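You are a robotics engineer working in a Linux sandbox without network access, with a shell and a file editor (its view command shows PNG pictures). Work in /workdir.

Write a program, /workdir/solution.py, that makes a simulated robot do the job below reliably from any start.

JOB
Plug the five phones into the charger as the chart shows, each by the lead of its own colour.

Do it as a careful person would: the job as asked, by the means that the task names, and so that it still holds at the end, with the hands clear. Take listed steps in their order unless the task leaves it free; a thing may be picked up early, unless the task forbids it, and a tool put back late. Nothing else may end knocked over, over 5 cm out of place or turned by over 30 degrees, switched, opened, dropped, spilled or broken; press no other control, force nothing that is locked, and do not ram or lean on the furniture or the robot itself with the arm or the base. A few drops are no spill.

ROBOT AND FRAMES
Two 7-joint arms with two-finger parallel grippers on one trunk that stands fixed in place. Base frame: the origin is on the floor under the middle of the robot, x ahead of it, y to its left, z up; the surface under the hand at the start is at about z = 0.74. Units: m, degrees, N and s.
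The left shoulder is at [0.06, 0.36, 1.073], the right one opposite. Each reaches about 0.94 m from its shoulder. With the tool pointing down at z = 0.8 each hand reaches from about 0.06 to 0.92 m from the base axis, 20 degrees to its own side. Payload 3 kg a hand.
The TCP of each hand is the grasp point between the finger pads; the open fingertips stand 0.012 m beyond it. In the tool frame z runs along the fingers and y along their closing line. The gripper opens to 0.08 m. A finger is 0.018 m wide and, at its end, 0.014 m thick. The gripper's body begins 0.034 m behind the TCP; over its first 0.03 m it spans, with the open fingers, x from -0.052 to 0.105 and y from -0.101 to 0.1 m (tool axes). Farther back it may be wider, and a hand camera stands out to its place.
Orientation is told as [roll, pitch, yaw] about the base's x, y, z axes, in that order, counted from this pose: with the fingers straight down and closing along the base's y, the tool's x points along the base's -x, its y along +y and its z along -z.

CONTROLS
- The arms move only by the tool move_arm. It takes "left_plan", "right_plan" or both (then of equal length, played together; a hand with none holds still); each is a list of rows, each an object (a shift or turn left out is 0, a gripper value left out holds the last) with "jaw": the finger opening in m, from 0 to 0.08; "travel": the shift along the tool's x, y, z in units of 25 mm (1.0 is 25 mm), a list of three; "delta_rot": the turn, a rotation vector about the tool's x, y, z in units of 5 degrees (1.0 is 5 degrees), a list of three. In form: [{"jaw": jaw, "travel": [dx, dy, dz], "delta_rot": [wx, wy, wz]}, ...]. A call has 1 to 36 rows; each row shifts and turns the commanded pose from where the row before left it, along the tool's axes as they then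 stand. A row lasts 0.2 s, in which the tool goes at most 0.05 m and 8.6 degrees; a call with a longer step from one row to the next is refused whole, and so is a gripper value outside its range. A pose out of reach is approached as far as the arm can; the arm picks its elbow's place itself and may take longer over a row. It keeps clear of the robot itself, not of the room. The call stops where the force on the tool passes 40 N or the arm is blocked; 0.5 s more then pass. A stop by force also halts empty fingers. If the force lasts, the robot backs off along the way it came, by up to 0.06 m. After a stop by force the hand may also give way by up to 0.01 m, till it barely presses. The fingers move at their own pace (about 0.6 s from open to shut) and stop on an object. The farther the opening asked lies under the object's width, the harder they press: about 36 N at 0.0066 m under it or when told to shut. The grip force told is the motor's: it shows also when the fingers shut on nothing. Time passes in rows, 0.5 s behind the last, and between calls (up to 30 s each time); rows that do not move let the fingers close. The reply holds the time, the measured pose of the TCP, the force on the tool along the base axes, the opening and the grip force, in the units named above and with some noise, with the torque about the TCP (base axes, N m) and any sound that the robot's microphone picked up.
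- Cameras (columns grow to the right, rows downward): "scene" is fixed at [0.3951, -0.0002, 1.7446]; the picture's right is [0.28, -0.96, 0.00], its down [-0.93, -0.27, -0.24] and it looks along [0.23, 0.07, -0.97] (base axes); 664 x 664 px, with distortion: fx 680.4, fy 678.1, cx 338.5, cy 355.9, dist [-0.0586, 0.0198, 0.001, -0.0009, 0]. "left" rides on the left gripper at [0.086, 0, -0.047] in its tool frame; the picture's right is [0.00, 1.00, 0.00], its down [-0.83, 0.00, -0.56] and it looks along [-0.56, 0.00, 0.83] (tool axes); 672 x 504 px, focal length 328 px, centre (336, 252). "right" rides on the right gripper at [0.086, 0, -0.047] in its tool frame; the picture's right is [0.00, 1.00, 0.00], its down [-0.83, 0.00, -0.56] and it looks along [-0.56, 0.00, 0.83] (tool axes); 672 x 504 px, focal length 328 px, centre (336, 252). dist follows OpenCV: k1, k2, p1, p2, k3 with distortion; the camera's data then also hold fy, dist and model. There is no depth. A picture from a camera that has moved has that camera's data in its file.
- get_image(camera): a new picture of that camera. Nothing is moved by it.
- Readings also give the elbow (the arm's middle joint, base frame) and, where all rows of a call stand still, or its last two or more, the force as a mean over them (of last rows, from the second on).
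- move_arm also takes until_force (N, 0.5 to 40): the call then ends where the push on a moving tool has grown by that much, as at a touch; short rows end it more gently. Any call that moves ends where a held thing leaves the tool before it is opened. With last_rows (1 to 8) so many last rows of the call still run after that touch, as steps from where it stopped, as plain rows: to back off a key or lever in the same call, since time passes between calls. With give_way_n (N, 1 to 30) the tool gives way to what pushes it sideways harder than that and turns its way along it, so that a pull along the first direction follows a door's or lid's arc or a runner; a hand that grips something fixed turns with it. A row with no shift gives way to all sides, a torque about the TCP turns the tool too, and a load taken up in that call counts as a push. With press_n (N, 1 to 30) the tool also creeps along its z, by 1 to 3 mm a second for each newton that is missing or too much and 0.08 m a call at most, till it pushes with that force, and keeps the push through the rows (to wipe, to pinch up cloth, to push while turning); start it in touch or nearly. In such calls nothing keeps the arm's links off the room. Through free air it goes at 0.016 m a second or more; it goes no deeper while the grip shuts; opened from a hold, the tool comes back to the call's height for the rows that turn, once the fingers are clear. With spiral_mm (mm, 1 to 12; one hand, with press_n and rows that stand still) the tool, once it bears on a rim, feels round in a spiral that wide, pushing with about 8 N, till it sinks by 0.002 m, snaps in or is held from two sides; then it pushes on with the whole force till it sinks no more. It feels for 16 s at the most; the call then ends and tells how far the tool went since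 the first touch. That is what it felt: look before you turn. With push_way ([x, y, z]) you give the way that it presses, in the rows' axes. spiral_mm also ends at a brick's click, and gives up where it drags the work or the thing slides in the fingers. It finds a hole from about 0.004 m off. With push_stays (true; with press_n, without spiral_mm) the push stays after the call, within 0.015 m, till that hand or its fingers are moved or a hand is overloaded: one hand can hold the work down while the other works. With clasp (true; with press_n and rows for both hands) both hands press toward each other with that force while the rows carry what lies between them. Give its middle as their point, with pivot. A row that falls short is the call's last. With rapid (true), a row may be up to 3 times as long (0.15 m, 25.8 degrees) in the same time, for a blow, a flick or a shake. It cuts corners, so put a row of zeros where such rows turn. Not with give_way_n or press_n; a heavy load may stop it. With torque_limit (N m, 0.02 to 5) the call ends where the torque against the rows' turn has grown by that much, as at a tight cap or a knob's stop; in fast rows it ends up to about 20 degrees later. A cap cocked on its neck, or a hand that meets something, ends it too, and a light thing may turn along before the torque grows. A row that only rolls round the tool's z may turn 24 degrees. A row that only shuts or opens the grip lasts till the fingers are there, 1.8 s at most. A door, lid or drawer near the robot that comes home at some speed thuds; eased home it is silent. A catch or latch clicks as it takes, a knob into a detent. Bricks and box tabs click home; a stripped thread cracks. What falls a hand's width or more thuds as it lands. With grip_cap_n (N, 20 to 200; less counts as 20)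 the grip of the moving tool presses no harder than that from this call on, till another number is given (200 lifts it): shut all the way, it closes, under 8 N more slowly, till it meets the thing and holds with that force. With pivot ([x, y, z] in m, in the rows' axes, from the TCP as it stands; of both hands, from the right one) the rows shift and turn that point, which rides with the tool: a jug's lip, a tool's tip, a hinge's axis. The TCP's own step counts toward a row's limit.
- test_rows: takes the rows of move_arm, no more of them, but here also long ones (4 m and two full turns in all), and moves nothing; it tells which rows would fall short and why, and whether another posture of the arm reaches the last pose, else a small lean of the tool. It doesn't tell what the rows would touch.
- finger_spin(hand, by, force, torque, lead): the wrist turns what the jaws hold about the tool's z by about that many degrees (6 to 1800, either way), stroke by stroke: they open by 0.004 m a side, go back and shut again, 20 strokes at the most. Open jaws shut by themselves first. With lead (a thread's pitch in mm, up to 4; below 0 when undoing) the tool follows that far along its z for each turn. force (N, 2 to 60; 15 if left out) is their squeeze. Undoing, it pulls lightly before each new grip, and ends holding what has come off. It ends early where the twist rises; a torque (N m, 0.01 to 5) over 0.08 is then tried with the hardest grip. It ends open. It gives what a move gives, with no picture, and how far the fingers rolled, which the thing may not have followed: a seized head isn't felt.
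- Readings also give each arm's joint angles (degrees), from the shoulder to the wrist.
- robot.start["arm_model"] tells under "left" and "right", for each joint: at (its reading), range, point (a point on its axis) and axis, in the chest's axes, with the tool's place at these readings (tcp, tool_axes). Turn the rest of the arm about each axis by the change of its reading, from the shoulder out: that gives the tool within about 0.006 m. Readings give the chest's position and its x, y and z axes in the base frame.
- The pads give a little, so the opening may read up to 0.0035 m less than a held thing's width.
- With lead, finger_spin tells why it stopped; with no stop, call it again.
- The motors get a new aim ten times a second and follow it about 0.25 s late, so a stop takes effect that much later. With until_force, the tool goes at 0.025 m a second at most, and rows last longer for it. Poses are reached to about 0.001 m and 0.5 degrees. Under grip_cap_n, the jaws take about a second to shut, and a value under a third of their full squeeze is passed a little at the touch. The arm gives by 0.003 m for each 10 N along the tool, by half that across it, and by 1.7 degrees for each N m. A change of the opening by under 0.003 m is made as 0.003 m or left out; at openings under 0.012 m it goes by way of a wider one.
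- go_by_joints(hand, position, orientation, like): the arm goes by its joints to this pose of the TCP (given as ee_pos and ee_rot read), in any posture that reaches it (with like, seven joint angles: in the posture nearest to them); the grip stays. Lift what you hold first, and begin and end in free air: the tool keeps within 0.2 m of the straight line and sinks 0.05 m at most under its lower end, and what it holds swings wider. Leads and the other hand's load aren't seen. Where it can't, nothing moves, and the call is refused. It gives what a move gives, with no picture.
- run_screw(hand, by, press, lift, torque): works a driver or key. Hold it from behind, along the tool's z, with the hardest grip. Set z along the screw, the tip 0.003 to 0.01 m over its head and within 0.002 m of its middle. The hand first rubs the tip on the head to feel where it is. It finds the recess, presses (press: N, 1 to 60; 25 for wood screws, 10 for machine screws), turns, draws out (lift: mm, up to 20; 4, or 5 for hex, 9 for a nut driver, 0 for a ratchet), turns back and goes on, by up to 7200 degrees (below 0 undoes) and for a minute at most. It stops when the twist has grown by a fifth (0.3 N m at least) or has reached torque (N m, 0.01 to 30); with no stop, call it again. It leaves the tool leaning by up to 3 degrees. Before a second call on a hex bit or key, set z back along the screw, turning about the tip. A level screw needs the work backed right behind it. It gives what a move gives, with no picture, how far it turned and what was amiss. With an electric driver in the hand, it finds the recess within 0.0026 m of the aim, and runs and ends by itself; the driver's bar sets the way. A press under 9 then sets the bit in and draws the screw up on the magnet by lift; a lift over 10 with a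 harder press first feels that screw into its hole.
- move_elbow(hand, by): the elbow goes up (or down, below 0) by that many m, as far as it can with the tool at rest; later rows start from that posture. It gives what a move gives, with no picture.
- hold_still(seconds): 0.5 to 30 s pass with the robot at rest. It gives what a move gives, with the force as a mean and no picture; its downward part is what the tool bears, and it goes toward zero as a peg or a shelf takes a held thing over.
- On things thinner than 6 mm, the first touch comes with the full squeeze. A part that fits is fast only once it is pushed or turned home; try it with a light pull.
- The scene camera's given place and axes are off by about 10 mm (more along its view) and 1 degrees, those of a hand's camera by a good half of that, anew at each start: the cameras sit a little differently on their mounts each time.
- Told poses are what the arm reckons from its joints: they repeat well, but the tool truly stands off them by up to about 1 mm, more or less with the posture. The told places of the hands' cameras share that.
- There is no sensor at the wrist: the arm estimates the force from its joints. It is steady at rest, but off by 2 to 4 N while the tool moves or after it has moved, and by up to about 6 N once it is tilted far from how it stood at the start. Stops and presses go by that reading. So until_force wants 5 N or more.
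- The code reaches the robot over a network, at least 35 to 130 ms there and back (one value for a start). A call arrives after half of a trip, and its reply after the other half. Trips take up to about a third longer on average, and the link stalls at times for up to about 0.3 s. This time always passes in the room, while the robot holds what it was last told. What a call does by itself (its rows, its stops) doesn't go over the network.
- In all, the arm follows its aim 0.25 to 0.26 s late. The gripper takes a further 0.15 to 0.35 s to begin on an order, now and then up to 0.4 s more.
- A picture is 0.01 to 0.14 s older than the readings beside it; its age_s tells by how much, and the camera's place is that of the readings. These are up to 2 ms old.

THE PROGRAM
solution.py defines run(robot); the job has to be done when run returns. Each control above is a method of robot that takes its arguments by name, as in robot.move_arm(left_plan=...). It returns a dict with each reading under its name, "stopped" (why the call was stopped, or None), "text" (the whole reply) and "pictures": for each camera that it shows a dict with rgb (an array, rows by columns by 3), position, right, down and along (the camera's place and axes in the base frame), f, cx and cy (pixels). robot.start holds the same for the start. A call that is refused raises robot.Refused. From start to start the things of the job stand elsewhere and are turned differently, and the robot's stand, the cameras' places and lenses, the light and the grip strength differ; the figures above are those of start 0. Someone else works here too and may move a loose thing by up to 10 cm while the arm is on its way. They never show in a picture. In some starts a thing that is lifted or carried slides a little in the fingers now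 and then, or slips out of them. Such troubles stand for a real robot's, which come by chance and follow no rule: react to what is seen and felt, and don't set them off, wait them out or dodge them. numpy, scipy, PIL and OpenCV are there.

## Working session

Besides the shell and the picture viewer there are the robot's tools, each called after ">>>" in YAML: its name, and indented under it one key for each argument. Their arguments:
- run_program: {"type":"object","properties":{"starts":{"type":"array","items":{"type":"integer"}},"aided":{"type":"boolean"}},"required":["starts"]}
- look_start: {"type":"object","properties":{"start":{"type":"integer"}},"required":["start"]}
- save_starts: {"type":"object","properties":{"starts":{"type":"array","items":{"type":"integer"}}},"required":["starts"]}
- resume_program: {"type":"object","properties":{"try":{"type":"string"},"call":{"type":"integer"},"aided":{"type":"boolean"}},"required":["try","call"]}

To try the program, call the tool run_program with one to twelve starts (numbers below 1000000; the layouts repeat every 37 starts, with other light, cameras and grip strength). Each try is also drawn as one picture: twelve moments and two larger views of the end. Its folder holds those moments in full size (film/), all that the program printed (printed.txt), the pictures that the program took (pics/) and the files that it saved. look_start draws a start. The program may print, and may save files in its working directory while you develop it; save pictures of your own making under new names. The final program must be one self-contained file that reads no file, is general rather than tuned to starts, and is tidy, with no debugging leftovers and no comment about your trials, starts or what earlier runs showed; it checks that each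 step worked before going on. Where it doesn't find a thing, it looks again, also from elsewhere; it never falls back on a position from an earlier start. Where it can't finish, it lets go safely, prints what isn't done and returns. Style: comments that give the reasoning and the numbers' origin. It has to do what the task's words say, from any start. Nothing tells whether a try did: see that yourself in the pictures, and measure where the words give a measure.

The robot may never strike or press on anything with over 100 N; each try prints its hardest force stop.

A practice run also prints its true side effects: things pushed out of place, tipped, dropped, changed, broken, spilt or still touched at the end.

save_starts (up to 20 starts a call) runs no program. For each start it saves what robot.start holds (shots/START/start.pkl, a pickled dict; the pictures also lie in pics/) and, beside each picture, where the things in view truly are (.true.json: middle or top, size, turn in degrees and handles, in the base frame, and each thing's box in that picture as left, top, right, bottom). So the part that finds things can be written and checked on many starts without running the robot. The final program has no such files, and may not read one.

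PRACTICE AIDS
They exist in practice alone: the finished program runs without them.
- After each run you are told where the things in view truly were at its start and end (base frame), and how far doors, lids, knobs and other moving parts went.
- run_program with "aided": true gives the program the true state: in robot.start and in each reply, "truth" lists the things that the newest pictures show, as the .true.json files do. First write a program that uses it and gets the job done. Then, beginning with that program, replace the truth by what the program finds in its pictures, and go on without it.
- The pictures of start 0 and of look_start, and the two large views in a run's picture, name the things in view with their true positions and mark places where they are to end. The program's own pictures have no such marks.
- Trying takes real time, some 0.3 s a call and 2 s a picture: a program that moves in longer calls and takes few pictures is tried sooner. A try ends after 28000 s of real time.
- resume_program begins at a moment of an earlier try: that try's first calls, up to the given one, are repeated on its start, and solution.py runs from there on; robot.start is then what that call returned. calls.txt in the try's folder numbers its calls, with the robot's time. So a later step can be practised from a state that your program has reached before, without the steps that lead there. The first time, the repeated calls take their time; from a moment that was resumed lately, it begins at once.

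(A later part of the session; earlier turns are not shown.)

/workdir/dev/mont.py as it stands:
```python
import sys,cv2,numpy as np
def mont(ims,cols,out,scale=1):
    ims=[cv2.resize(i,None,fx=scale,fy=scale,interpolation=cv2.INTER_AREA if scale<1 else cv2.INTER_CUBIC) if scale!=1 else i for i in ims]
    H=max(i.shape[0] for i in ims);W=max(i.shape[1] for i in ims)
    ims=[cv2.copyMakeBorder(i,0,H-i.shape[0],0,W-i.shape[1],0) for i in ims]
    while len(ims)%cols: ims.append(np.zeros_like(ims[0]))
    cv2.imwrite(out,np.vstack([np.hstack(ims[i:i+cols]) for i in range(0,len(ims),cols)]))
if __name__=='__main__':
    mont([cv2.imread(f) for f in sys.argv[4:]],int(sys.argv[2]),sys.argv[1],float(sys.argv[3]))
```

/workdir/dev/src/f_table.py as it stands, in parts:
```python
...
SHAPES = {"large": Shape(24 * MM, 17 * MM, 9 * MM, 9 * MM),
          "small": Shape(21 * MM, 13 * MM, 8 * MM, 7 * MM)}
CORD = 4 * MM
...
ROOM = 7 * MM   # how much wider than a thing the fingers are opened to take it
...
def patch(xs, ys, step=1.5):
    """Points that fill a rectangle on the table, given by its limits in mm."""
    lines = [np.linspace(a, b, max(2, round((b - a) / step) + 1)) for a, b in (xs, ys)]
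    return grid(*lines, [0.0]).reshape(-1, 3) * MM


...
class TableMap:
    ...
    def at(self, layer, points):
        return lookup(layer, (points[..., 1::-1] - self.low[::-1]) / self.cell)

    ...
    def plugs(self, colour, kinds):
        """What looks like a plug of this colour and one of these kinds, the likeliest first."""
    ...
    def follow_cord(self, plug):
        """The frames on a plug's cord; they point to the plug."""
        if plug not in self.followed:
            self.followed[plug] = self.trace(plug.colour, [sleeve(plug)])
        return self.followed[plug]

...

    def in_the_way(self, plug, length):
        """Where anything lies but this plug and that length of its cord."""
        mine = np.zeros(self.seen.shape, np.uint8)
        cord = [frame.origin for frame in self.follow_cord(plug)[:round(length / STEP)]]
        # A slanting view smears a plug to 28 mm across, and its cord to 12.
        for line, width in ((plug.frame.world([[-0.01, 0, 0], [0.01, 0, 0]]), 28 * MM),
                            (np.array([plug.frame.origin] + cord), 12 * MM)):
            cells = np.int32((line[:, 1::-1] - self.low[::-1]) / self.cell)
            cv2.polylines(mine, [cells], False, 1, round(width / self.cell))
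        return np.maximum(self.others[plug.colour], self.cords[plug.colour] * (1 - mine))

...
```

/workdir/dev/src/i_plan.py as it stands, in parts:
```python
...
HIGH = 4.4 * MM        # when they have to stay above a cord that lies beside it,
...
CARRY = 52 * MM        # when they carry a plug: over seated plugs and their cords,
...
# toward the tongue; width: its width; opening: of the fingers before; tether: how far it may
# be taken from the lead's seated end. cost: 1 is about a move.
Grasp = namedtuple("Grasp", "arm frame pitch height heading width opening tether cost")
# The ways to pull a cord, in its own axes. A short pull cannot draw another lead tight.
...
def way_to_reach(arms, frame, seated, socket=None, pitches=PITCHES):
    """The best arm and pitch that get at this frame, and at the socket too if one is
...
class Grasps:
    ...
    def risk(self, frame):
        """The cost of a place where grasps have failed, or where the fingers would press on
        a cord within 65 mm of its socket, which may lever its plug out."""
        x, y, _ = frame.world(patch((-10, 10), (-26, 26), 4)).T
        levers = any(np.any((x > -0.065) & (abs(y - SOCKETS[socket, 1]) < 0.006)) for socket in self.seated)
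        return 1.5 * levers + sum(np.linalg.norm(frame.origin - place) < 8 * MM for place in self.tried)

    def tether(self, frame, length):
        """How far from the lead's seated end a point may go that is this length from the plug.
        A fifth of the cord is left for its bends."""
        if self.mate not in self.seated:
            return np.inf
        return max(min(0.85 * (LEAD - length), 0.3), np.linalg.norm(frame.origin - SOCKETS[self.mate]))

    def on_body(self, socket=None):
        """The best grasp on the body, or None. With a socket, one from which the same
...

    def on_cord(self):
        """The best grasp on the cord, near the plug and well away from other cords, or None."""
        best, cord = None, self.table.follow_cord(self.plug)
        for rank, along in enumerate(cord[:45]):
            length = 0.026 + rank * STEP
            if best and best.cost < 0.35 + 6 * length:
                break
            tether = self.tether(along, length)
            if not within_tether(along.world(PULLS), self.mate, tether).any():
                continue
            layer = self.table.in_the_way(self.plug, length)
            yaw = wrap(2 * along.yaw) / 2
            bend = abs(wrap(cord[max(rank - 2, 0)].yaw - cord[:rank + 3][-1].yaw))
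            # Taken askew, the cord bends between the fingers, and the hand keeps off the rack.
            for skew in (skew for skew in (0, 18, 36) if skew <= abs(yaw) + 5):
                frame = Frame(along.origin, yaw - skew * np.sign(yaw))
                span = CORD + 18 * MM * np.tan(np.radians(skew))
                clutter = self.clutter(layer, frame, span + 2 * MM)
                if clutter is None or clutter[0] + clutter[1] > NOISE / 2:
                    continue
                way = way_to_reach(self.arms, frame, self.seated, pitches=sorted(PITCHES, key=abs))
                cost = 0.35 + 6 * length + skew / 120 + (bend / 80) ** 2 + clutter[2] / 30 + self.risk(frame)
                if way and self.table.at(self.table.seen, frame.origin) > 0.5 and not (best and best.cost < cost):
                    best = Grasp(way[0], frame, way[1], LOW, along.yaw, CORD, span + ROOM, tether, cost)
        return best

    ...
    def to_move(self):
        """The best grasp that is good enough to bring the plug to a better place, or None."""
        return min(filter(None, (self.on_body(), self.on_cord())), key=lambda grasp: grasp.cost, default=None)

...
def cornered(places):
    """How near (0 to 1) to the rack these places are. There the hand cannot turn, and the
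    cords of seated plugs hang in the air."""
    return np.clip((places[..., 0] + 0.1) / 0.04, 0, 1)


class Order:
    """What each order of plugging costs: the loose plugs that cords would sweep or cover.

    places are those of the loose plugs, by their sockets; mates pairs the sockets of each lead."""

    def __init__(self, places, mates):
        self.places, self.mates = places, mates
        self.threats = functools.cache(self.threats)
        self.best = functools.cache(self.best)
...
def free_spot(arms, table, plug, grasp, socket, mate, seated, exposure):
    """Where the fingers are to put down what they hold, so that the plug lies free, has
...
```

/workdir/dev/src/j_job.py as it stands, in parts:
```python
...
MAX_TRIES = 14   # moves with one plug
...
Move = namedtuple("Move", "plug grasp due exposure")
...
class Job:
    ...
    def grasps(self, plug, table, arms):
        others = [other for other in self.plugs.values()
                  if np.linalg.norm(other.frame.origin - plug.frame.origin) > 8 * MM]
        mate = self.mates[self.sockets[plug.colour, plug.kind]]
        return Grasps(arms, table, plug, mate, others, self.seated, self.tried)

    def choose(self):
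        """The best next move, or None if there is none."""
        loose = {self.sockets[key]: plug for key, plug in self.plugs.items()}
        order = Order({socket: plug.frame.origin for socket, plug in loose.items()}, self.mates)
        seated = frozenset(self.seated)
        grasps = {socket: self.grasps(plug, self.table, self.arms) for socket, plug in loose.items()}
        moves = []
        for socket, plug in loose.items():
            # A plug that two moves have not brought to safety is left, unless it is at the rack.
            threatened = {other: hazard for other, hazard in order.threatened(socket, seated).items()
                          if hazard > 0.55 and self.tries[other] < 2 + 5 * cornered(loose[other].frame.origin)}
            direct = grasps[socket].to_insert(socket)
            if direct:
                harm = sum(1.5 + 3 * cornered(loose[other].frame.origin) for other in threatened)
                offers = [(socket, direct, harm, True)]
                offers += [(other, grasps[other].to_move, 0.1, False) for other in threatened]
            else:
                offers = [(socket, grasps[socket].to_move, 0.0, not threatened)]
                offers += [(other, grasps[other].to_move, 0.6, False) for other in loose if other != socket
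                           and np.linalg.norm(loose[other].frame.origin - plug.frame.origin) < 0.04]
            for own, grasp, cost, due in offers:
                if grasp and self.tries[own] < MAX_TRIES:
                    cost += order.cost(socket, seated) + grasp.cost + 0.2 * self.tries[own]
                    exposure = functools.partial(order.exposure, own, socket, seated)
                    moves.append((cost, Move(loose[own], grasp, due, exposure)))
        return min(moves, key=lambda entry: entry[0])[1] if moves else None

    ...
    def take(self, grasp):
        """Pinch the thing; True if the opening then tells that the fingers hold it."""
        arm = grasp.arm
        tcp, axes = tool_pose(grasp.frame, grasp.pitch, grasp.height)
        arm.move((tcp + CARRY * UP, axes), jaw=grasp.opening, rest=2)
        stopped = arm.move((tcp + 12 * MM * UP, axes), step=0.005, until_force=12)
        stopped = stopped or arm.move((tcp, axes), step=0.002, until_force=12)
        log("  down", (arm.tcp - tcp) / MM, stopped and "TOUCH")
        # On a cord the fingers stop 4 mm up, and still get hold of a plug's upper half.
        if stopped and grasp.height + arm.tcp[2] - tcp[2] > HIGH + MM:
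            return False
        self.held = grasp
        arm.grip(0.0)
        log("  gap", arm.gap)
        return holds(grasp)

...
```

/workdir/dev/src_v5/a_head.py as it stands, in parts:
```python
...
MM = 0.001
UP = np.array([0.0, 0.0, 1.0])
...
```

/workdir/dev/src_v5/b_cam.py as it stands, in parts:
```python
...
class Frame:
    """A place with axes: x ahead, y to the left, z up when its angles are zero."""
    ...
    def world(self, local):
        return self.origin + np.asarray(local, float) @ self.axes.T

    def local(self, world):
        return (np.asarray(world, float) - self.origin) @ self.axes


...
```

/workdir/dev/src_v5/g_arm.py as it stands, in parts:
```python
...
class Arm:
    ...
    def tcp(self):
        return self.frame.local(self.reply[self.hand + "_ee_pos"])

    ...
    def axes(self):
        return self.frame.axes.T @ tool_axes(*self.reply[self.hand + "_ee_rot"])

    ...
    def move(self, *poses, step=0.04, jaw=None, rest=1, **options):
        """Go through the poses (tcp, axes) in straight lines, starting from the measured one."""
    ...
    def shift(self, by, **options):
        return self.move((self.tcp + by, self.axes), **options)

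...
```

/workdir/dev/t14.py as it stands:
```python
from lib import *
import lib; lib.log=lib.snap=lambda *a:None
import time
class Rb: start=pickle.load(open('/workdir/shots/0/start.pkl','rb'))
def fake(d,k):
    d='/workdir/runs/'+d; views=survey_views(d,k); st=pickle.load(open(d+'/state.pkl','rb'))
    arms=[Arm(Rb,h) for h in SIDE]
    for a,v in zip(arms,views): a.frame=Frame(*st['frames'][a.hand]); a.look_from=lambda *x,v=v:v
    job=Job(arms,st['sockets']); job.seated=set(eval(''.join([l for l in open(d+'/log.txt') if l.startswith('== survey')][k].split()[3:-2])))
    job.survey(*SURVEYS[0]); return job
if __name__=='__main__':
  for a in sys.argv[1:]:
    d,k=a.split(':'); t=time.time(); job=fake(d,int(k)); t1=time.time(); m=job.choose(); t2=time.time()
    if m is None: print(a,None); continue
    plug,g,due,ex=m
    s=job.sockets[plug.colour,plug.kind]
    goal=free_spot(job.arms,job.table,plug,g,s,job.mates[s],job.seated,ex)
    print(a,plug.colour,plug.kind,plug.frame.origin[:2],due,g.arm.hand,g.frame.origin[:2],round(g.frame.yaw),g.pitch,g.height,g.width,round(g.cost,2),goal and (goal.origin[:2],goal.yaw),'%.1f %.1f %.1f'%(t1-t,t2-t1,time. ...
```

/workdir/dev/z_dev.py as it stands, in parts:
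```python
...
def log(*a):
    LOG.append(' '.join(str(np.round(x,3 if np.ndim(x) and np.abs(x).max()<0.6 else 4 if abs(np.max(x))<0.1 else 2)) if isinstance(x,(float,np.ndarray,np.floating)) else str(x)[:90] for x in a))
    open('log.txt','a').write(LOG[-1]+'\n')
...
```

View /workdir/v/a.png

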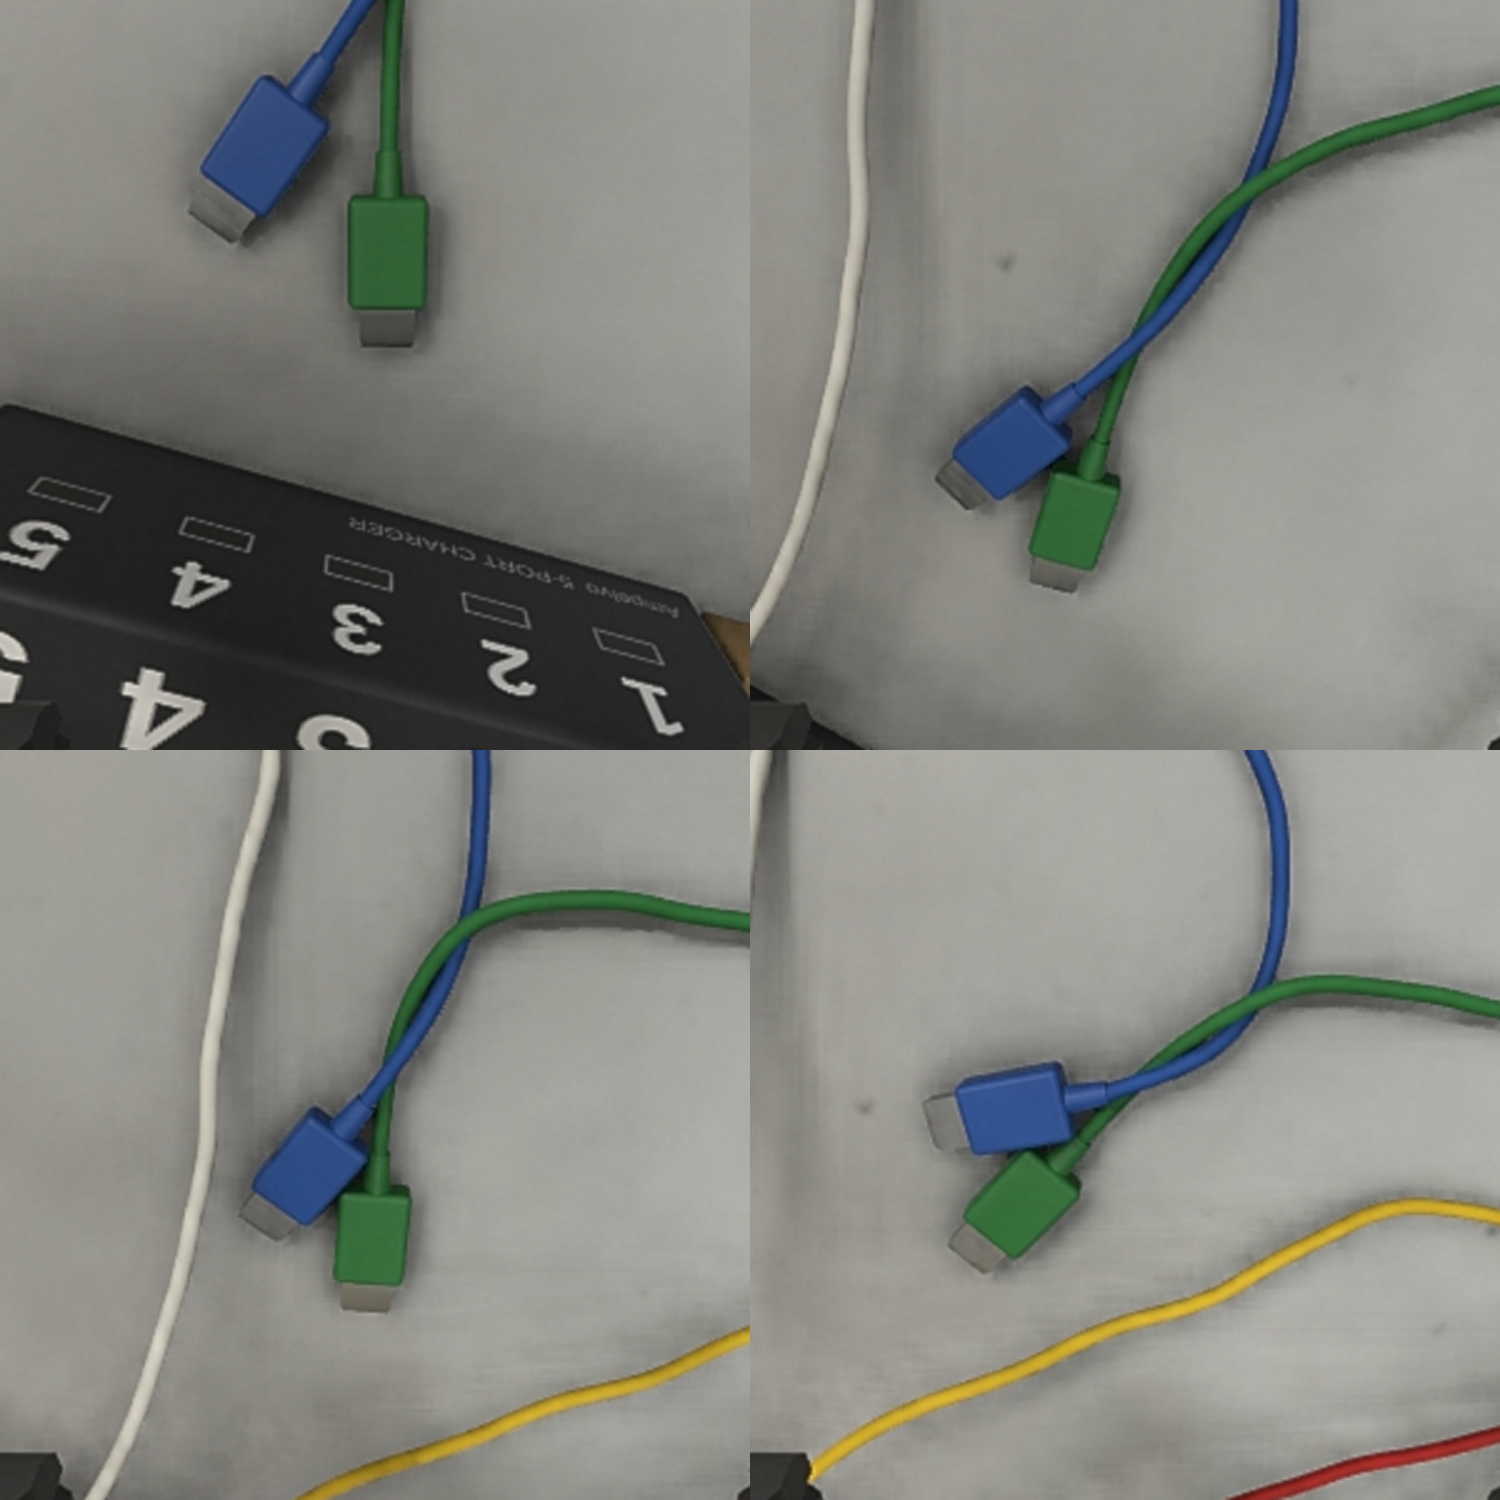

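```bash
cd /workdir; python3 dev/mont.py v/a.png 2 0.9 runs/033_start44/map0[04567].png; python3 - <<'E'
import cv2,glob,numpy as np,re
fs=sorted(glob.glob('runs/033_start44/pics/*.png'))
calls=[int(l.split()[0]) for l in open('runs/033_start44/calls.txt') if 'get_image' in l]
fs=fs[len(fs)-len(calls):]
print(list(zip(calls,[f[-13:] for f in fs]))[18:42])
E
```

```text
[(46, '/058_left.png'), (48, '060_right.png'), (51, '/064_left.png'), (67, '/084_left.png'), (69, '087_right.png'), (72, '/091_left.png'), (87, '/109_left.png'), (89, '111_right.png'), (92, '115_right.png'), (109, '135_right.png'), (111, '/137_left.png'), (114, '141_right.png'), (126, '155_right.png'), (128, '/157_left.png'), (131, '161_right.png'), (148, '180_right.png'), (150, '/182_left.png'), (153, '186_right.png'), (165, '199_right.png'), (167, '/201_left.png'), (170, '205_right.png'), (186, '222_right.png'), (188, '/224_left.png'), (191, '228_right.png')]
```

View /workdir/v/a.png

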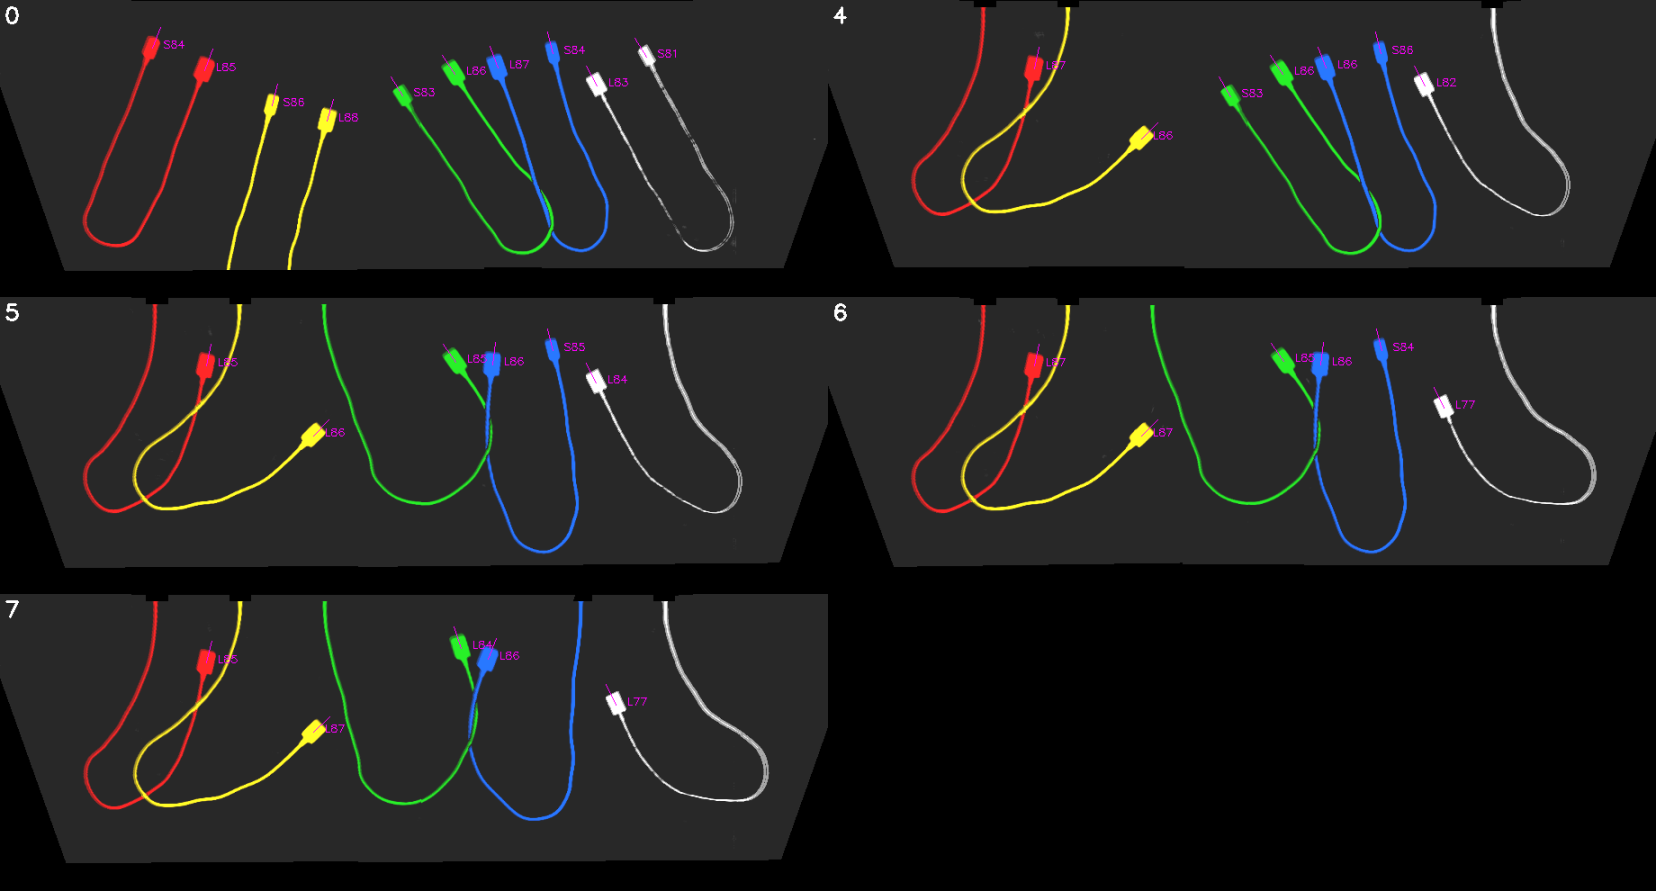

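```bash
cd /workdir; cat dev/lib.py; ls runs | awk -F_ '{print $1}' | uniq -c | tr '\n' ' '; nproc; free -g | head -2
```

```text
import glob,pickle,sys,os
sys.path.insert(0,'/workdir/dev')
from mont import mont
for _f in sorted(glob.glob('/workdir/dev/src/*.py')): exec(compile(open(_f).read(),_f,'exec'))
np.set_printoptions(precision=4,suppress=True,linewidth=160)
def oldlog(d):
    out={}
    for tag,h,r,l in pickle.load(open(d+'/log.pkl','rb')):
        p=dict(r['pictures'][h],tcp=np.array(l[h+'_ee_pos']),tool_axes=tool_axes(*l[h+'_ee_rot']),gap=l[h+'_finger_gap'],truth=r.get('truth'))
        out.setdefault(h,{}).setdefault(tag,[]).append(p)
    return out
def load10():
    out={}
    for d in sorted(glob.glob('/workdir/runs/010_*')):
        out[int(d.split('start')[1])]=pickle.load(open(d+'/log.pkl','rb'))
    return out
def local_view(p,o):
    F=Frame(o['rack'][0]-[0,0,PORT_Z],o['rack'][1])
    q=dict(p,position=F.local(p['position']),tcp=F.local(p['tcp']),tool_axes=F.axes.T@p['tool_axes'],**{k:p[k]@F.axes for k in('right','down','along')})
    v=View(q,o['mount']); v.frame=F; return v
import json
def run_views(d):
    """all program pictures of a run as Views (tcp/tool axes derived from the camera), with their times"""
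    st=pickle.load(open(d+'/state.pkl','rb'))
    times=[float(l.split()[1]) for l in open(d+'/calls.txt') if 'get_image' in l]
    fs=sorted(glob.glob(d+'/pics/*.png'),key=lambda n:int(n.split('/')[-1].split('_')[0]))[3:]
    def mk(f):
        h='left' if 'left' in f else 'right'; F=Frame(*st['frames'][h]); j=json.load(open(f[:-3]+'json'))
        ref=[p for p in st['last']][0]; C=np.column_stack([ref[k] for k in('right','down','along')]); T=C.T@ref['tool_axes']; off=(ref['tcp']-ref['position'])@C
        p=dict(j,rgb=cv2.imread(f)[...,::-1].copy(),position=F.local(j['position']),gap=0.08,**{k:np.array(j[k])@F.axes for k in('right','down','along')})
        C=np.column_stack([p[k] for k in('right','down','along')]); p['tool_axes']=C@T; p['tcp']=p['position']+C@off
        return View(p,st['mounts'][h])
    return [(t,f,(lambda f=f:mk(f))) for t,f in zip(times,fs)],st
def survey_views(d,k):
    vs,st=run_views(d); t=[int(l.split()[-1]) for l in open(d+'/log.txt') if l.startswith('== survey')][k]
    i=min(range(len(vs)),key=lambda i:abs(vs[i][0]-t-0.5)+(0 if 'left' in vs[i][1] else 99))
    j=i+1 if i+1<len(vs) and 'right' in vs[i+1][1] and vs[i+1][0]-vs[i][0]<min(6,vs[i][0]-vs[i-1][0]) else i-1
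    return [vs[i][2](),vs[j][2]()]
      1 003       1 004       1 005       1 006       1 007       6 008       3 009      10 010       3 011       3 012       8 013       1 014       1 015       1 016       1 017       1 018       8 019      10 020       1 021       4 022      10 023       1 024       1 025       1 026       1 027       1 028       1 029       1 030      10 031      10 032      10 033 2
               total        used        free      shared  buff/cache   available
Mem:               3           0           3           0           0           3
```

```bash
cd /workdir/dev; cat > t18.py <<'E'
from t14 import *
def covered(M,plug,colour):
    fr=M.follow_cord(plug)
    if not fr: return np.zeros(0),np.zeros((0,3))
    pts=np.vstack([f.world([[2*MM,0,0],[0,0,0],[-2*MM,0,0]]) for f in fr])
    c=M.at(M.cords[colour],pts)>M.at(M.cords[plug.colour],pts)+0.3
    return np.nonzero(c)[0]*2+24,pts[c]
def runs_(idx):
    out=[]
    for i in idx:
        if out and i-out[-1][1]<=2: out[-1][1]=i
        else: out.append([i,i])
    return [(int(a),int(b)) for a,b in out]
if __name__=='__main__':
  part=int(sys.argv[1]); res={}
  ds=[d.split('/')[-1] for d in sorted(glob.glob('/workdir/runs/0[23]*')) if d.split('/')[-1][:3] in('020','023','031','032','033') and os.path.exists(d+'/state.pkl')]
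  for d in ds[part::2]:
    L=[l for l in open('/workdir/runs/'+d+'/log.txt') if l.startswith('== survey')]
    for k,l in enumerate(L[:16]):
        if len(eval(''.join(l.split()[3:-2])))>8: break
        try: job=fake(d,k)
        except Exception as e: print(d,k,'ERR',e); continue
        P=list(job.plugs.values())
        for a,b in itertools.combinations(P,2):
            dist=np.linalg.norm(a.frame.origin-b.frame.origin)
            if a.colour==b.colour or dist>0.12: continue
            ia,pa=covered(job.table,a,b.colour); ib,pb=covered(job.table,b,a.colour)
            if len(ia) and len(ib): print(d,k,a.colour[0]+a.kind[0].upper(),b.colour[0]+b.kind[0].upper(),int(dist*1000),runs_(ia),runs_(ib),flush=True)
E
export OMP_NUM_THREADS=1 OPENBLAS_NUM_THREADS=1; (python3 t18.py 0 > /tmp/s0.txt 2>&1 &) ; timeout 570 python3 t18.py 1 > /tmp/s1.txt 2>&1; cat /tmp/s0.txt /tmp/s1.txt | head -120
```

```text
020_start17 1 bS wL 68 [(144, 146)] [(78, 86)]
020_start17 2 bS wL 53 [(134, 136)] [(58, 68)]
020_start19 0 bS wL 108 [(138, 140)] [(134, 136)]
020_start19 1 bS wL 108 [(138, 140)] [(134, 136)]
020_start19 2 bS wL 104 [(120, 122)] [(162, 164)]
020_start19 3 bS wL 104 [(120, 122)] [(162, 164)]
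020_start19 4 bS wL 104 [(120, 122)] [(162, 164)]
020_start19 5 bS wL 104 [(120, 122)] [(162, 164)]
020_start19 6 bS wL 104 [(120, 122)] [(162, 164)]
020_start19 7 bS wL 104 [(122, 122)] [(162, 164)]
020_start19 8 bS wL 103 [(120, 122)] [(150, 152)]
020_start23 0 gL bS 109 [(84, 96)] [(308, 310)]
020_start23 0 gL bL 56 [(84, 96)] [(174, 174)]
020_start23 0 gS bL 97 [(384, 394)] [(174, 174)]
020_start23 1 gL bS 109 [(86, 96)] [(308, 310)]
020_start23 1 gL bL 56 [(86, 96)] [(174, 174)]
020_start23 1 gS bL 96 [(386, 398)] [(174, 174)]
020_start23 2 gL bL 55 [(84, 96)] [(174, 174)]
020_start23 2 gL bS 109 [(84, 96)] [(308, 310)]
020_start23 2 gS bL 97 [(384, 400)] [(174, 174)]
020_start23 3 gL bL 55 [(84, 96)] [(168, 170)]
020_start23 3 gS bL 96 [(386, 398)] [(168, 170)]
020_start23 4 gL bL 56 [(84, 96)] [(170, 170)]
020_start23 4 gS bL 96 [(384, 400)] [(170, 170)]
023_start17 1 bS wL 67 [(142, 144)] [(78, 86)]
023_start20 0 yL gL 110 [(156, 156)] [(348, 358)]
023_start20 0 yL gS 70 [(156, 156)] [(120, 130)]
023_start20 0 bS wS 116 [(142, 144)] [(380, 386)]
023_start20 0 bS wL 80 [(142, 144)] [(104, 108)]
023_start20 1 yL gL 110 [(156, 156)] [(348, 358)]
023_start20 1 yL gS 70 [(156, 156)] [(122, 134)]
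023_start20 1 bS wS 116 [(144, 146)] [(382, 388)]
023_start20 1 bS wL 80 [(144, 146)] [(102, 106)]
023_start20 2 yL gL 110 [(154, 156)] [(348, 358)]
023_start20 2 yL gS 70 [(154, 156)] [(120, 130)]
023_start20 2 bS wL 80 [(150, 152)] [(104, 108)]
023_start20 3 yL gL 110 [(154, 156)] [(348, 358)]
023_start20 3 yL gS 70 [(154, 156)] [(120, 130)]
023_start20 3 bS wL 54 [(54, 64), (184, 186)] [(162, 178)]
023_start20 4 yL gL 111 [(156, 156)] [(348, 356)]
023_start20 4 yL gS 70 [(156, 156)] [(122, 132)]
023_start20 4 bS wL 54 [(52, 64), (184, 186)] [(166, 182)]
023_start20 5 yL gL 110 [(126, 130)] [(348, 358)]
023_start20 5 yL gS 70 [(126, 130)] [(122, 130)]
023_start20 5 bS wL 55 [(50, 64), (184, 184)] [(164, 178)]
023_start20 6 yL gL 109 [(126, 130)] [(346, 358)]
023_start20 6 yL gS 69 [(126, 130)] [(120, 132)]
023_start20 6 bL wL 109 [(274, 274), (422, 428)] [(164, 170)]
023_start20 7 yL gS 65 [(84, 84)] [(88, 106)]
023_start20 7 bL wL 108 [(272, 274), (420, 428)] [(164, 170)]
023_start20 8 bL wL 109 [(272, 274), (420, 426)] [(164, 170)]
023_start20 9 bL wL 109 [(272, 274), (420, 426)] [(162, 170)]
023_start20 10 bL wL 109 [(274, 274), (420, 428)] [(164, 172)]
023_start20 11 bL wL 109 [(272, 274), (420, 428)] [(162, 172)]
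023_start23 0 gL bS 109 [(86, 96)] [(308, 310)]
023_start23 0 gL bL 56 [(86, 96)] [(174, 174)]
023_start23 0 gS bL 97 [(386, 396)] [(174, 174)]
023_start23 1 gL bS 109 [(86, 96)] [(308, 308)]
023_start23 1 gL bL 56 [(86, 96)] [(174, 174)]
023_start23 1 gS bL 97 [(386, 400)] [(174, 174)]
023_start23 2 gL bS 109 [(84, 96)] [(308, 310)]
023_start23 2 gL bL 56 [(84, 96)] [(174, 174)]
023_start23 2 gS bL 97 [(386, 396)] [(174, 174)]
023_start23 3 gL bL 56 [(86, 100)] [(174, 174)]
023_start23 3 gL bS 109 [(86, 100)] [(308, 308)]
023_start23 3 gS bL 97 [(386, 400)] [(174, 174)]
023_start23 4 gL bL 56 [(84, 96)] [(170, 170)]
023_start23 4 gS bL 96 [(384, 396)] [(170, 170)]
023_start23 5 gL bL 55 [(84, 96)] [(168, 170)]
023_start23 5 gS bL 96 [(384, 400)] [(168, 170)]
023_start23 6 gL bL 55 [(78, 96)] [(98, 102)]
023_start23 7 gL bL 55 [(80, 96)] [(96, 102)]
031_start33 3 bL wL 71 [(312, 318)] [(312, 316)]
031_start33 8 bL wL 72 [(314, 316)] [(312, 320)]
031_start33 9 bL wL 72 [(314, 316)] [(312, 322)]
031_start33 10 bL wL 69 [(312, 314)] [(308, 316)]
031_start33 12 bL wL 54 [(312, 316)] [(288, 298)]
031_start35 0 ERR [Errno 2] No such file or directory: '/workdir/runs/031_start35/calls.txt'
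031_start35 1 ERR [Errno 2] No such file or directory: '/workdir/runs/031_start35/calls.txt'
031_start35 2 ERR [Errno 2] No such file or directory: '/workdir/runs/031_start35/calls.txt'
031_start35 3 ERR [Errno 2] No such file or directory: '/workdir/runs/031_start35/calls.txt'
031_start35 4 ERR [Errno 2] No such file or directory: '/workdir/runs/031_start35/calls.txt'
031_start35 5 ERR [Errno 2] No such file or directory: '/workdir/runs/031_start35/calls.txt'
031_start35 6 ERR [Errno 2] No such file or directory: '/workdir/runs/031_start35/calls.txt'
031_start35 7 ERR [Errno 2] No such file or directory: '/workdir/runs/031_start35/calls.txt'
031_start35 8 ERR [Errno 2] No such file or directory: '/workdir/runs/031_start35/calls.txt'
031_start35 9 ERR [Errno 2] No such file or directory: '/workdir/runs/031_start35/calls.txt'
031_start35 10 ERR [Errno 2] No such file or directory: '/workdir/runs/031_start35/calls.txt'
031_start35 11 ERR [Errno 2] No such file or directory: '/workdir/runs/031_start35/calls.txt'
031_start35 12 ERR [Errno 2] No such file or directory: '/workdir/runs/031_start35/calls.txt'
031_start35 13 ERR [Errno 2] No such file or directory: '/workdir/runs/031_start35/calls.txt'
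031_start54 0 ERR [Errno 2] No such file or directory: '/workdir/runs/031_start54/calls.txt'
031_start54 1 ERR [Errno 2] No such file or directory: '/workdir/runs/031_start54/calls.txt'
031_start54 2 ERR [Errno 2] No such file or directory: '/workdir/runs/031_start54/calls.txt'
031_start54 3 ERR [Errno 2] No such file or directory: '/workdir/runs/031_start54/calls.txt'
031_start54 4 ERR [Errno 2] No such file or directory: '/workdir/runs/031_start54/calls.txt'
031_start54 5 ERR [Errno 2] No such file or directory: '/workdir/runs/031_start54/calls.txt'
031_start54 6 ERR [Errno 2] No such file or directory: '/workdir/runs/031_start54/calls.txt'
031_start54 7 ERR [Errno 2] No such file or directory: '/workdir/runs/031_start54/calls.txt'
031_start54 8 ERR [Errno 2] No such file or directory: '/workdir/runs/031_start54/calls.txt'
031_start54 9 ERR [Errno 2] No such file or directory: '/workdir/runs/031_start54/calls.txt'
031_start54 10 ERR [Errno 2] No such file or directory: '/workdir/runs/031_start54/calls.txt'
031_start54 11 ERR [Errno 2] No such file or directory: '/workdir/runs/031_start54/calls.txt'
031_start54 12 ERR [Errno 2] No such file or directory: '/workdir/runs/031_start54/calls.txt'
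031_start54 13 ERR [Errno 2] No such file or directory: '/workdir/runs/031_start54/calls.txt'
031_start57 0 yL gL 111 [(156, 156)] [(350, 360)]
031_start57 0 yL gS 70 [(156, 156)] [(120, 130)]
031_start57 0 bS wS 116 [(142, 144)] [(378, 384)]
031_start57 0 bS wL 80 [(142, 144)] [(104, 110)]
031_start57 1 yL gL 110 [(154, 156)] [(348, 358)]
031_start57 1 yL gS 70 [(154, 156)] [(120, 132)]
031_start57 1 bS wS 116 [(144, 144)] [(380, 384)]
031_start57 1 bS wL 80 [(144, 144)] [(104, 110)]
031_start57 2 yL gL 110 [(156, 156)] [(348, 356)]
031_start57 2 yL gS 70 [(156, 156)] [(122, 132)]
031_start57 2 bS wL 80 [(150, 150)] [(102, 108)]
031_start57 3 yL gL 110 [(154, 156)] [(350, 358)]
031_start57 3 yL gS 70 [(154, 156)] [(120, 130)]
031_start57 3 bS wL 80 [(150, 150)] [(104, 110)]
031_start57 4 yL gL 109 [(128, 132)] [(348, 356)]
```

```bash
sleep 120; pgrep -f t18.py; cat /tmp/s0.txt /tmp/s1.txt | grep -v ERR | awk '$5<66 {k=$1" "$3" "$4; n[k]++; if(n[k]==1||$5<45&&m[k]++<2) print}' | cut -c1-110; echo; cat /tmp/s0.txt /tmp/s1.txt | grep -v ERR | awk '$2==0{print $1}' | sort -u | tr '\n' ' '
```

```text
020_start17 2 bS wL 53 [(134, 136)] [(58, 68)]
020_start23 0 gL bL 56 [(84, 96)] [(174, 174)]
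023_start20 3 bS wL 54 [(54, 64), (184, 186)] [(162, 178)]
023_start20 7 yL gS 65 [(84, 84)] [(88, 106)]
023_start23 0 gL bL 56 [(86, 96)] [(174, 174)]
031_start33 12 bL wL 54 [(312, 316)] [(288, 298)]
031_start57 5 bL wL 49 [(72, 76)] [(172, 186)]
031_start57 8 bL wL 37 [(68, 70)] [(168, 188)]
031_start57 9 bL wL 25 [(254, 254), (374, 376)] [(184, 190)]
032_start60 0 gL bL 56 [(94, 96)] [(174, 176)]
033_start37 10 yL gL 44 [(294, 298)] [(302, 312)]
023_start18 7 yL gL 62 [(122, 124)] [(284, 294)]
023_start18 9 yL gL 26 [(126, 128)] [(246, 252)]
023_start18 10 yL gL 27 [(126, 128)] [(246, 254)]
031_start55 7 yL gL 55 [(36, 38), (100, 102)] [(260, 266)]
033_start42 0 gL bL 53 [(160, 170)] [(196, 198)]
033_start44 0 gL bL 48 [(150, 160)] [(188, 190)]
033_start44 5 gL bL 40 [(62, 74)] [(96, 100)]
033_start44 6 gL bL 40 [(62, 76)] [(96, 100)]
033_start46 6 yL gL 65 [(312, 314)] [(100, 118), (336, 350)]
033_start46 6 yL gS 56 [(312, 314)] [(130, 142), (364, 382)]
033_start46 8 yL gL 43 [(268, 272)] [(152, 160), (282, 292)]
033_start46 9 yL gL 43 [(270, 272)] [(150, 158), (282, 290)]

020_start19 020_start20 020_start23 023_start20 023_start23 031_start57 032_start60 033_start41 033_start42 033_start44 033_start45 033_start46 
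```

```bash
cd /workdir; python3 - <<'E'
import re
def sub(f,a,b):
    s=open(f).read(); assert s.count(a)==1,(f,a,s.count(a)); open(f,'w').write(s.replace(a,b))
F='dev/src/f_table.py'
sub(F,'''    def in_the_way(self, plug, length):''','''    def passes_under(self, plug, colour):
        """The first place where the plug's cord passes under the lead of this colour; None if
        there is none within 0.2 m of the plug."""
        for frame in self.follow_cord(plug)[:30]:
            points = frame.world(patch((-2, 2), (0, 0), 2))
            if np.any(self.at(self.cords[colour], points) > self.at(self.cords[plug.colour], points) + 0.3):
                return frame.origin
        return None

    def twisted(self, plug, other):
        """Whether two plugs lie within 60 mm, and the first one's cord goes over the other's and
        then back under it. A pull on either lead would draw the twist up to them, and then
        drag both."""
        if plug.colour == other.colour or np.linalg.norm(plug.frame.origin - other.frame.origin) > 0.06:
            return False
        over, under = self.passes_under(other, plug.colour), self.passes_under(plug, other.colour)
        return (over is not None and under is not None
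                and np.linalg.norm(over - plug.frame.origin) < np.linalg.norm(under - plug.frame.origin))

    def in_the_way(self, plug, length):''')
F='dev/src/i_plan.py'
sub(F,'''# be taken from the lead's seated end. cost: 1 is about a move.
Grasp = namedtuple("Grasp", "arm frame pitch height heading width opening tether cost")''','''# be taken from the lead's seated end. cost: 1 is about a move. run_in: how far ahead of
# the frame the fingers come down.
Grasp = namedtuple("Grasp", "arm frame pitch height heading width opening tether cost run_in", defaults=[0.0])''')
sub(F,'''    def on_cord(self):''','''    def from_the_front(self):
        """A grasp on a body that another plug lies against, or None. The fingers come down
        before it and slide back along its sides, which pushes the other one off."""
        frame, width = self.plug.frame, SHAPES[self.plug.kind].width
        if not self.plug.score or self.clutter(self.table.seen, frame, width) is not None:
            return None
        for run_in in np.arange(10, 51, 5) * MM:
            landing = Frame(frame.world([run_in, 0, 0]), frame.yaw)
            clutter = self.clutter(self.table.in_the_way(self.plug, 0.04), landing, width)
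            way = clutter is not None and way_to_reach(self.arms, landing, self.seated)
            if way and way_to_reach(way[:1], frame, self.seated, pitches=way[1:]):
                cost = 0.5 + 6 * run_in + clutter.sum() / 200 + self.risk(landing) + self.risk(frame)
                return Grasp(way[0], frame, way[1], HIGH, frame.yaw, width, width + ROOM,
                             self.tether(frame, 0.0), cost, run_in)
        return None

    def on_cord(self):''')
sub(F,'''        return min(filter(None, (self.on_body(), self.on_cord())), key=lambda grasp: grasp.cost, default=None)''',
'''        grasps = self.on_body() or self.from_the_front(), self.on_cord()
        return min(filter(None, grasps), key=lambda grasp: grasp.cost, default=None)''')
sub(F,'''class Order:''','''def not_across(plug, other, places):
    """A high cost for the places that do not lie 30 mm beyond the other plug, seen from this one."""
    aside = np.sign(other.frame.local(plug.frame.origin)[1]) * other.frame.local(places)[..., 1]
    return 5.0 * (aside > -0.03) + 0.4 * cornered(places)


class Order:''')
F='dev/src/j_job.py'
sub(F,'''        moves = []
        for socket, plug in loose.items():
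''','''        # A twist is undone first of all, by laying the upper plug across the other.
        for (socket, plug), other in itertools.product(loose.items(), loose.values()):
            if self.tries[socket] < MAX_TRIES / 2 and self.table.twisted(plug, other):
                grasp = grasps[socket].to_move
                if grasp and grasp.width > CORD:
                    return Move(plug, grasp, False, functools.partial(not_across, plug, other))
        moves = []
        for socket, plug in loose.items():
''')
sub(F,'''        arm.move((tcp + CARRY * UP, axes), jaw=grasp.opening, rest=2)
        stopped = arm.move((tcp + 12 * MM * UP, axes), step=0.005, until_force=12)
        stopped = stopped or arm.move((tcp, axes), step=0.002, until_force=12)
        log("  down", (arm.tcp - tcp) / MM, stopped and "TOUCH")
        # On a cord the fingers stop 4 mm up, and still get hold of a plug's upper half.
        if stopped and grasp.height + arm.tcp[2] - tcp[2] > HIGH + MM:
            return False
''','''        run_in = grasp.run_in * grasp.frame.axes[:, 0]
        arm.move((tcp + run_in + CARRY * UP, axes), jaw=grasp.opening, rest=2)
        stopped = arm.move((tcp + run_in + 12 * MM * UP, axes), step=0.005, until_force=12)
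        stopped = stopped or arm.move((tcp + run_in, axes), step=0.002, until_force=12)
        log("  down", (arm.tcp - tcp) / MM, stopped and "TOUCH")
        # On a cord the fingers stop 4 mm up, and still get hold of a plug's upper half.
        if stopped and grasp.height + arm.tcp[2] - tcp[2] > HIGH + MM:
            return False
        if grasp.run_in:
            arm.shift(-run_in, step=0.003, until_force=8)
''')
E
cd dev; cat > t19.py <<'E'
from t14 import *
for a in sys.argv[1:]:
    d,k=a.split(':'); job=fake(d,int(k)); out=[]
    for p,o in itertools.permutations(job.plugs.values(),2):
        if job.table.twisted(p,o):
            G=job.grasps(p,job.table,job.arms); out.append((p.colour,p.kind,o.colour,[g and (round(g.cost,2),g.run_in) for g in (G.on_body(),G.from_the_front(),G.on_cord())]))
    m=job.choose(); plug,g,due,ex=m; s=job.sockets[plug.colour,plug.kind]
    goal=free_spot(job.arms,job.table,plug,g,s,job.mates[s],job.seated,ex)
    print(a,out,'|',plug.colour,plug.kind,plug.frame.origin[:2],due,g.width,g.run_in,round(g.cost,2),goal and (goal.origin[:2],round(goal.yaw)))
E
python3 t19.py $(for k in 0 1 4 5 6 7 8 9 12 13 14 15 20 25; do echo 033_start44:$k; done) 033_start42:0 032_start60:0 2>&1 | sed 's/np.float64//g'
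```

```text
033_start44:0 [('blue', 'large', 'green', [((0.0), 0.0), None, ((0.51), 0.0)])] | blue large [-0.0754 -0.0531] False 0.017 0.0 0.0 (array([-0.1027,  0.0987]), 25)
033_start44:1 [('blue', 'large', 'green', [((0.0), 0.0), None, ((0.51), 0.0)])] | blue large [-0.0755 -0.0532] False 0.017 0.0 0.0 (array([-0.1027,  0.0987]), 25)
033_start44:4 [('blue', 'large', 'green', [((0.0), 0.0), None, ((0.51), 0.0)])] | blue large [-0.0759 -0.0533] False 0.017 0.0 0.0 (array([-0.1027,  0.0987]), 25)
033_start44:5 [('blue', 'large', 'green', [((0.35), 0.0), ((0.56), (0.01)), ((1.17), 0.0)])] | blue large [-0.0755 -0.0475] False 0.017 0.0 0.35 (array([-0.1355,  0.0021]), 25)
033_start44:6 [('blue', 'large', 'green', [((0.35), 0.0), ((0.56), (0.01)), ((1.2), 0.0)])] | blue large [-0.0755 -0.0478] False 0.017 0.0 0.35 (array([-0.1355,  0.0021]), 25)
033_start44:7 [('blue', 'large', 'green', [None, ((0.62), (0.02)), ((1.2), 0.0)])] | blue large [-0.0729 -0.0428] False 0.017 0.02 0.62 (array([-0.1 ,  0.03]), 12)
033_start44:8 [('blue', 'large', 'green', [None, ((0.66), (0.025)), ((1.05), 0.0)])] | blue large [-0.1035 -0.0072] False 0.017 0.025 0.66 (array([-0.12,  0.06]), 11)
033_start44:9 [('blue', 'large', 'green', [None, ((1.22), (0.03)), ((1.03), 0.0)])] | green large [-0.0952  0.0169] True 0.017 0.02 0.62 (array([-0.11,  0.05]), 25)
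033_start44:12 [('blue', 'large', 'green', [None, ((1.22), (0.04)), ((0.9), 0.0)])] | green large [-0.1317 -0.0166] True 0.017 0.02 0.62 (array([-0.2,  0. ]), 25)
033_start44:13 [('blue', 'large', 'green', [None, ((1.28), (0.04)), ((0.92), 0.0)])] | green large [-0.1565 -0.0232] True 0.017 0.02 0.62 (array([-0.13, -0.01]), 25)
033_start44:14 [('blue', 'large', 'green', [None, ((0.71), (0.035)), ((0.94), 0.0)])] | blue large [-0.157  -0.0026] False 0.017 0.035 0.71 (array([-0.06,  0.1 ]), -25)
033_start44:15 [('blue', 'large', 'green', [None, ((1.13), (0.035)), ((0.85), 0.0)])] | green large [-0.1467 -0.0081] True 0.017 0.02 0.62 (array([-0.2 ,  0.02]), 25)
033_start44:20 [('blue', 'large', 'green', [None, ((2.72), (0.04)), ((0.83), 0.0)])] | green large [-0.1101 -0.0017] True 0.017 0.02 0.72 (array([-0.19,  0.01]), 25)
033_start44:25 [('blue', 'large', 'green', [None, ((1.21), (0.035)), ((0.85), 0.0)])] | green large [-0.1416 -0.0213] True 0.017 0.02 0.62 (array([-0.2,  0. ]), 25)
033_start42:0 [('blue', 'large', 'green', [((0.0), 0.0), None, ((0.51), 0.0)])] | blue large [-0.0473 -0.0375] False 0.017 0.0 0.0 (array([-0.1327,  0.1287]), 25)
032_start60:0 [('blue', 'large', 'green', [((0.2), 0.0), None, ((0.98), 0.0)])] | blue large [-0.0643  0.037 ] False 0.017 0.0 0.2 (array([-0.1127,  0.1587]), 25)
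```

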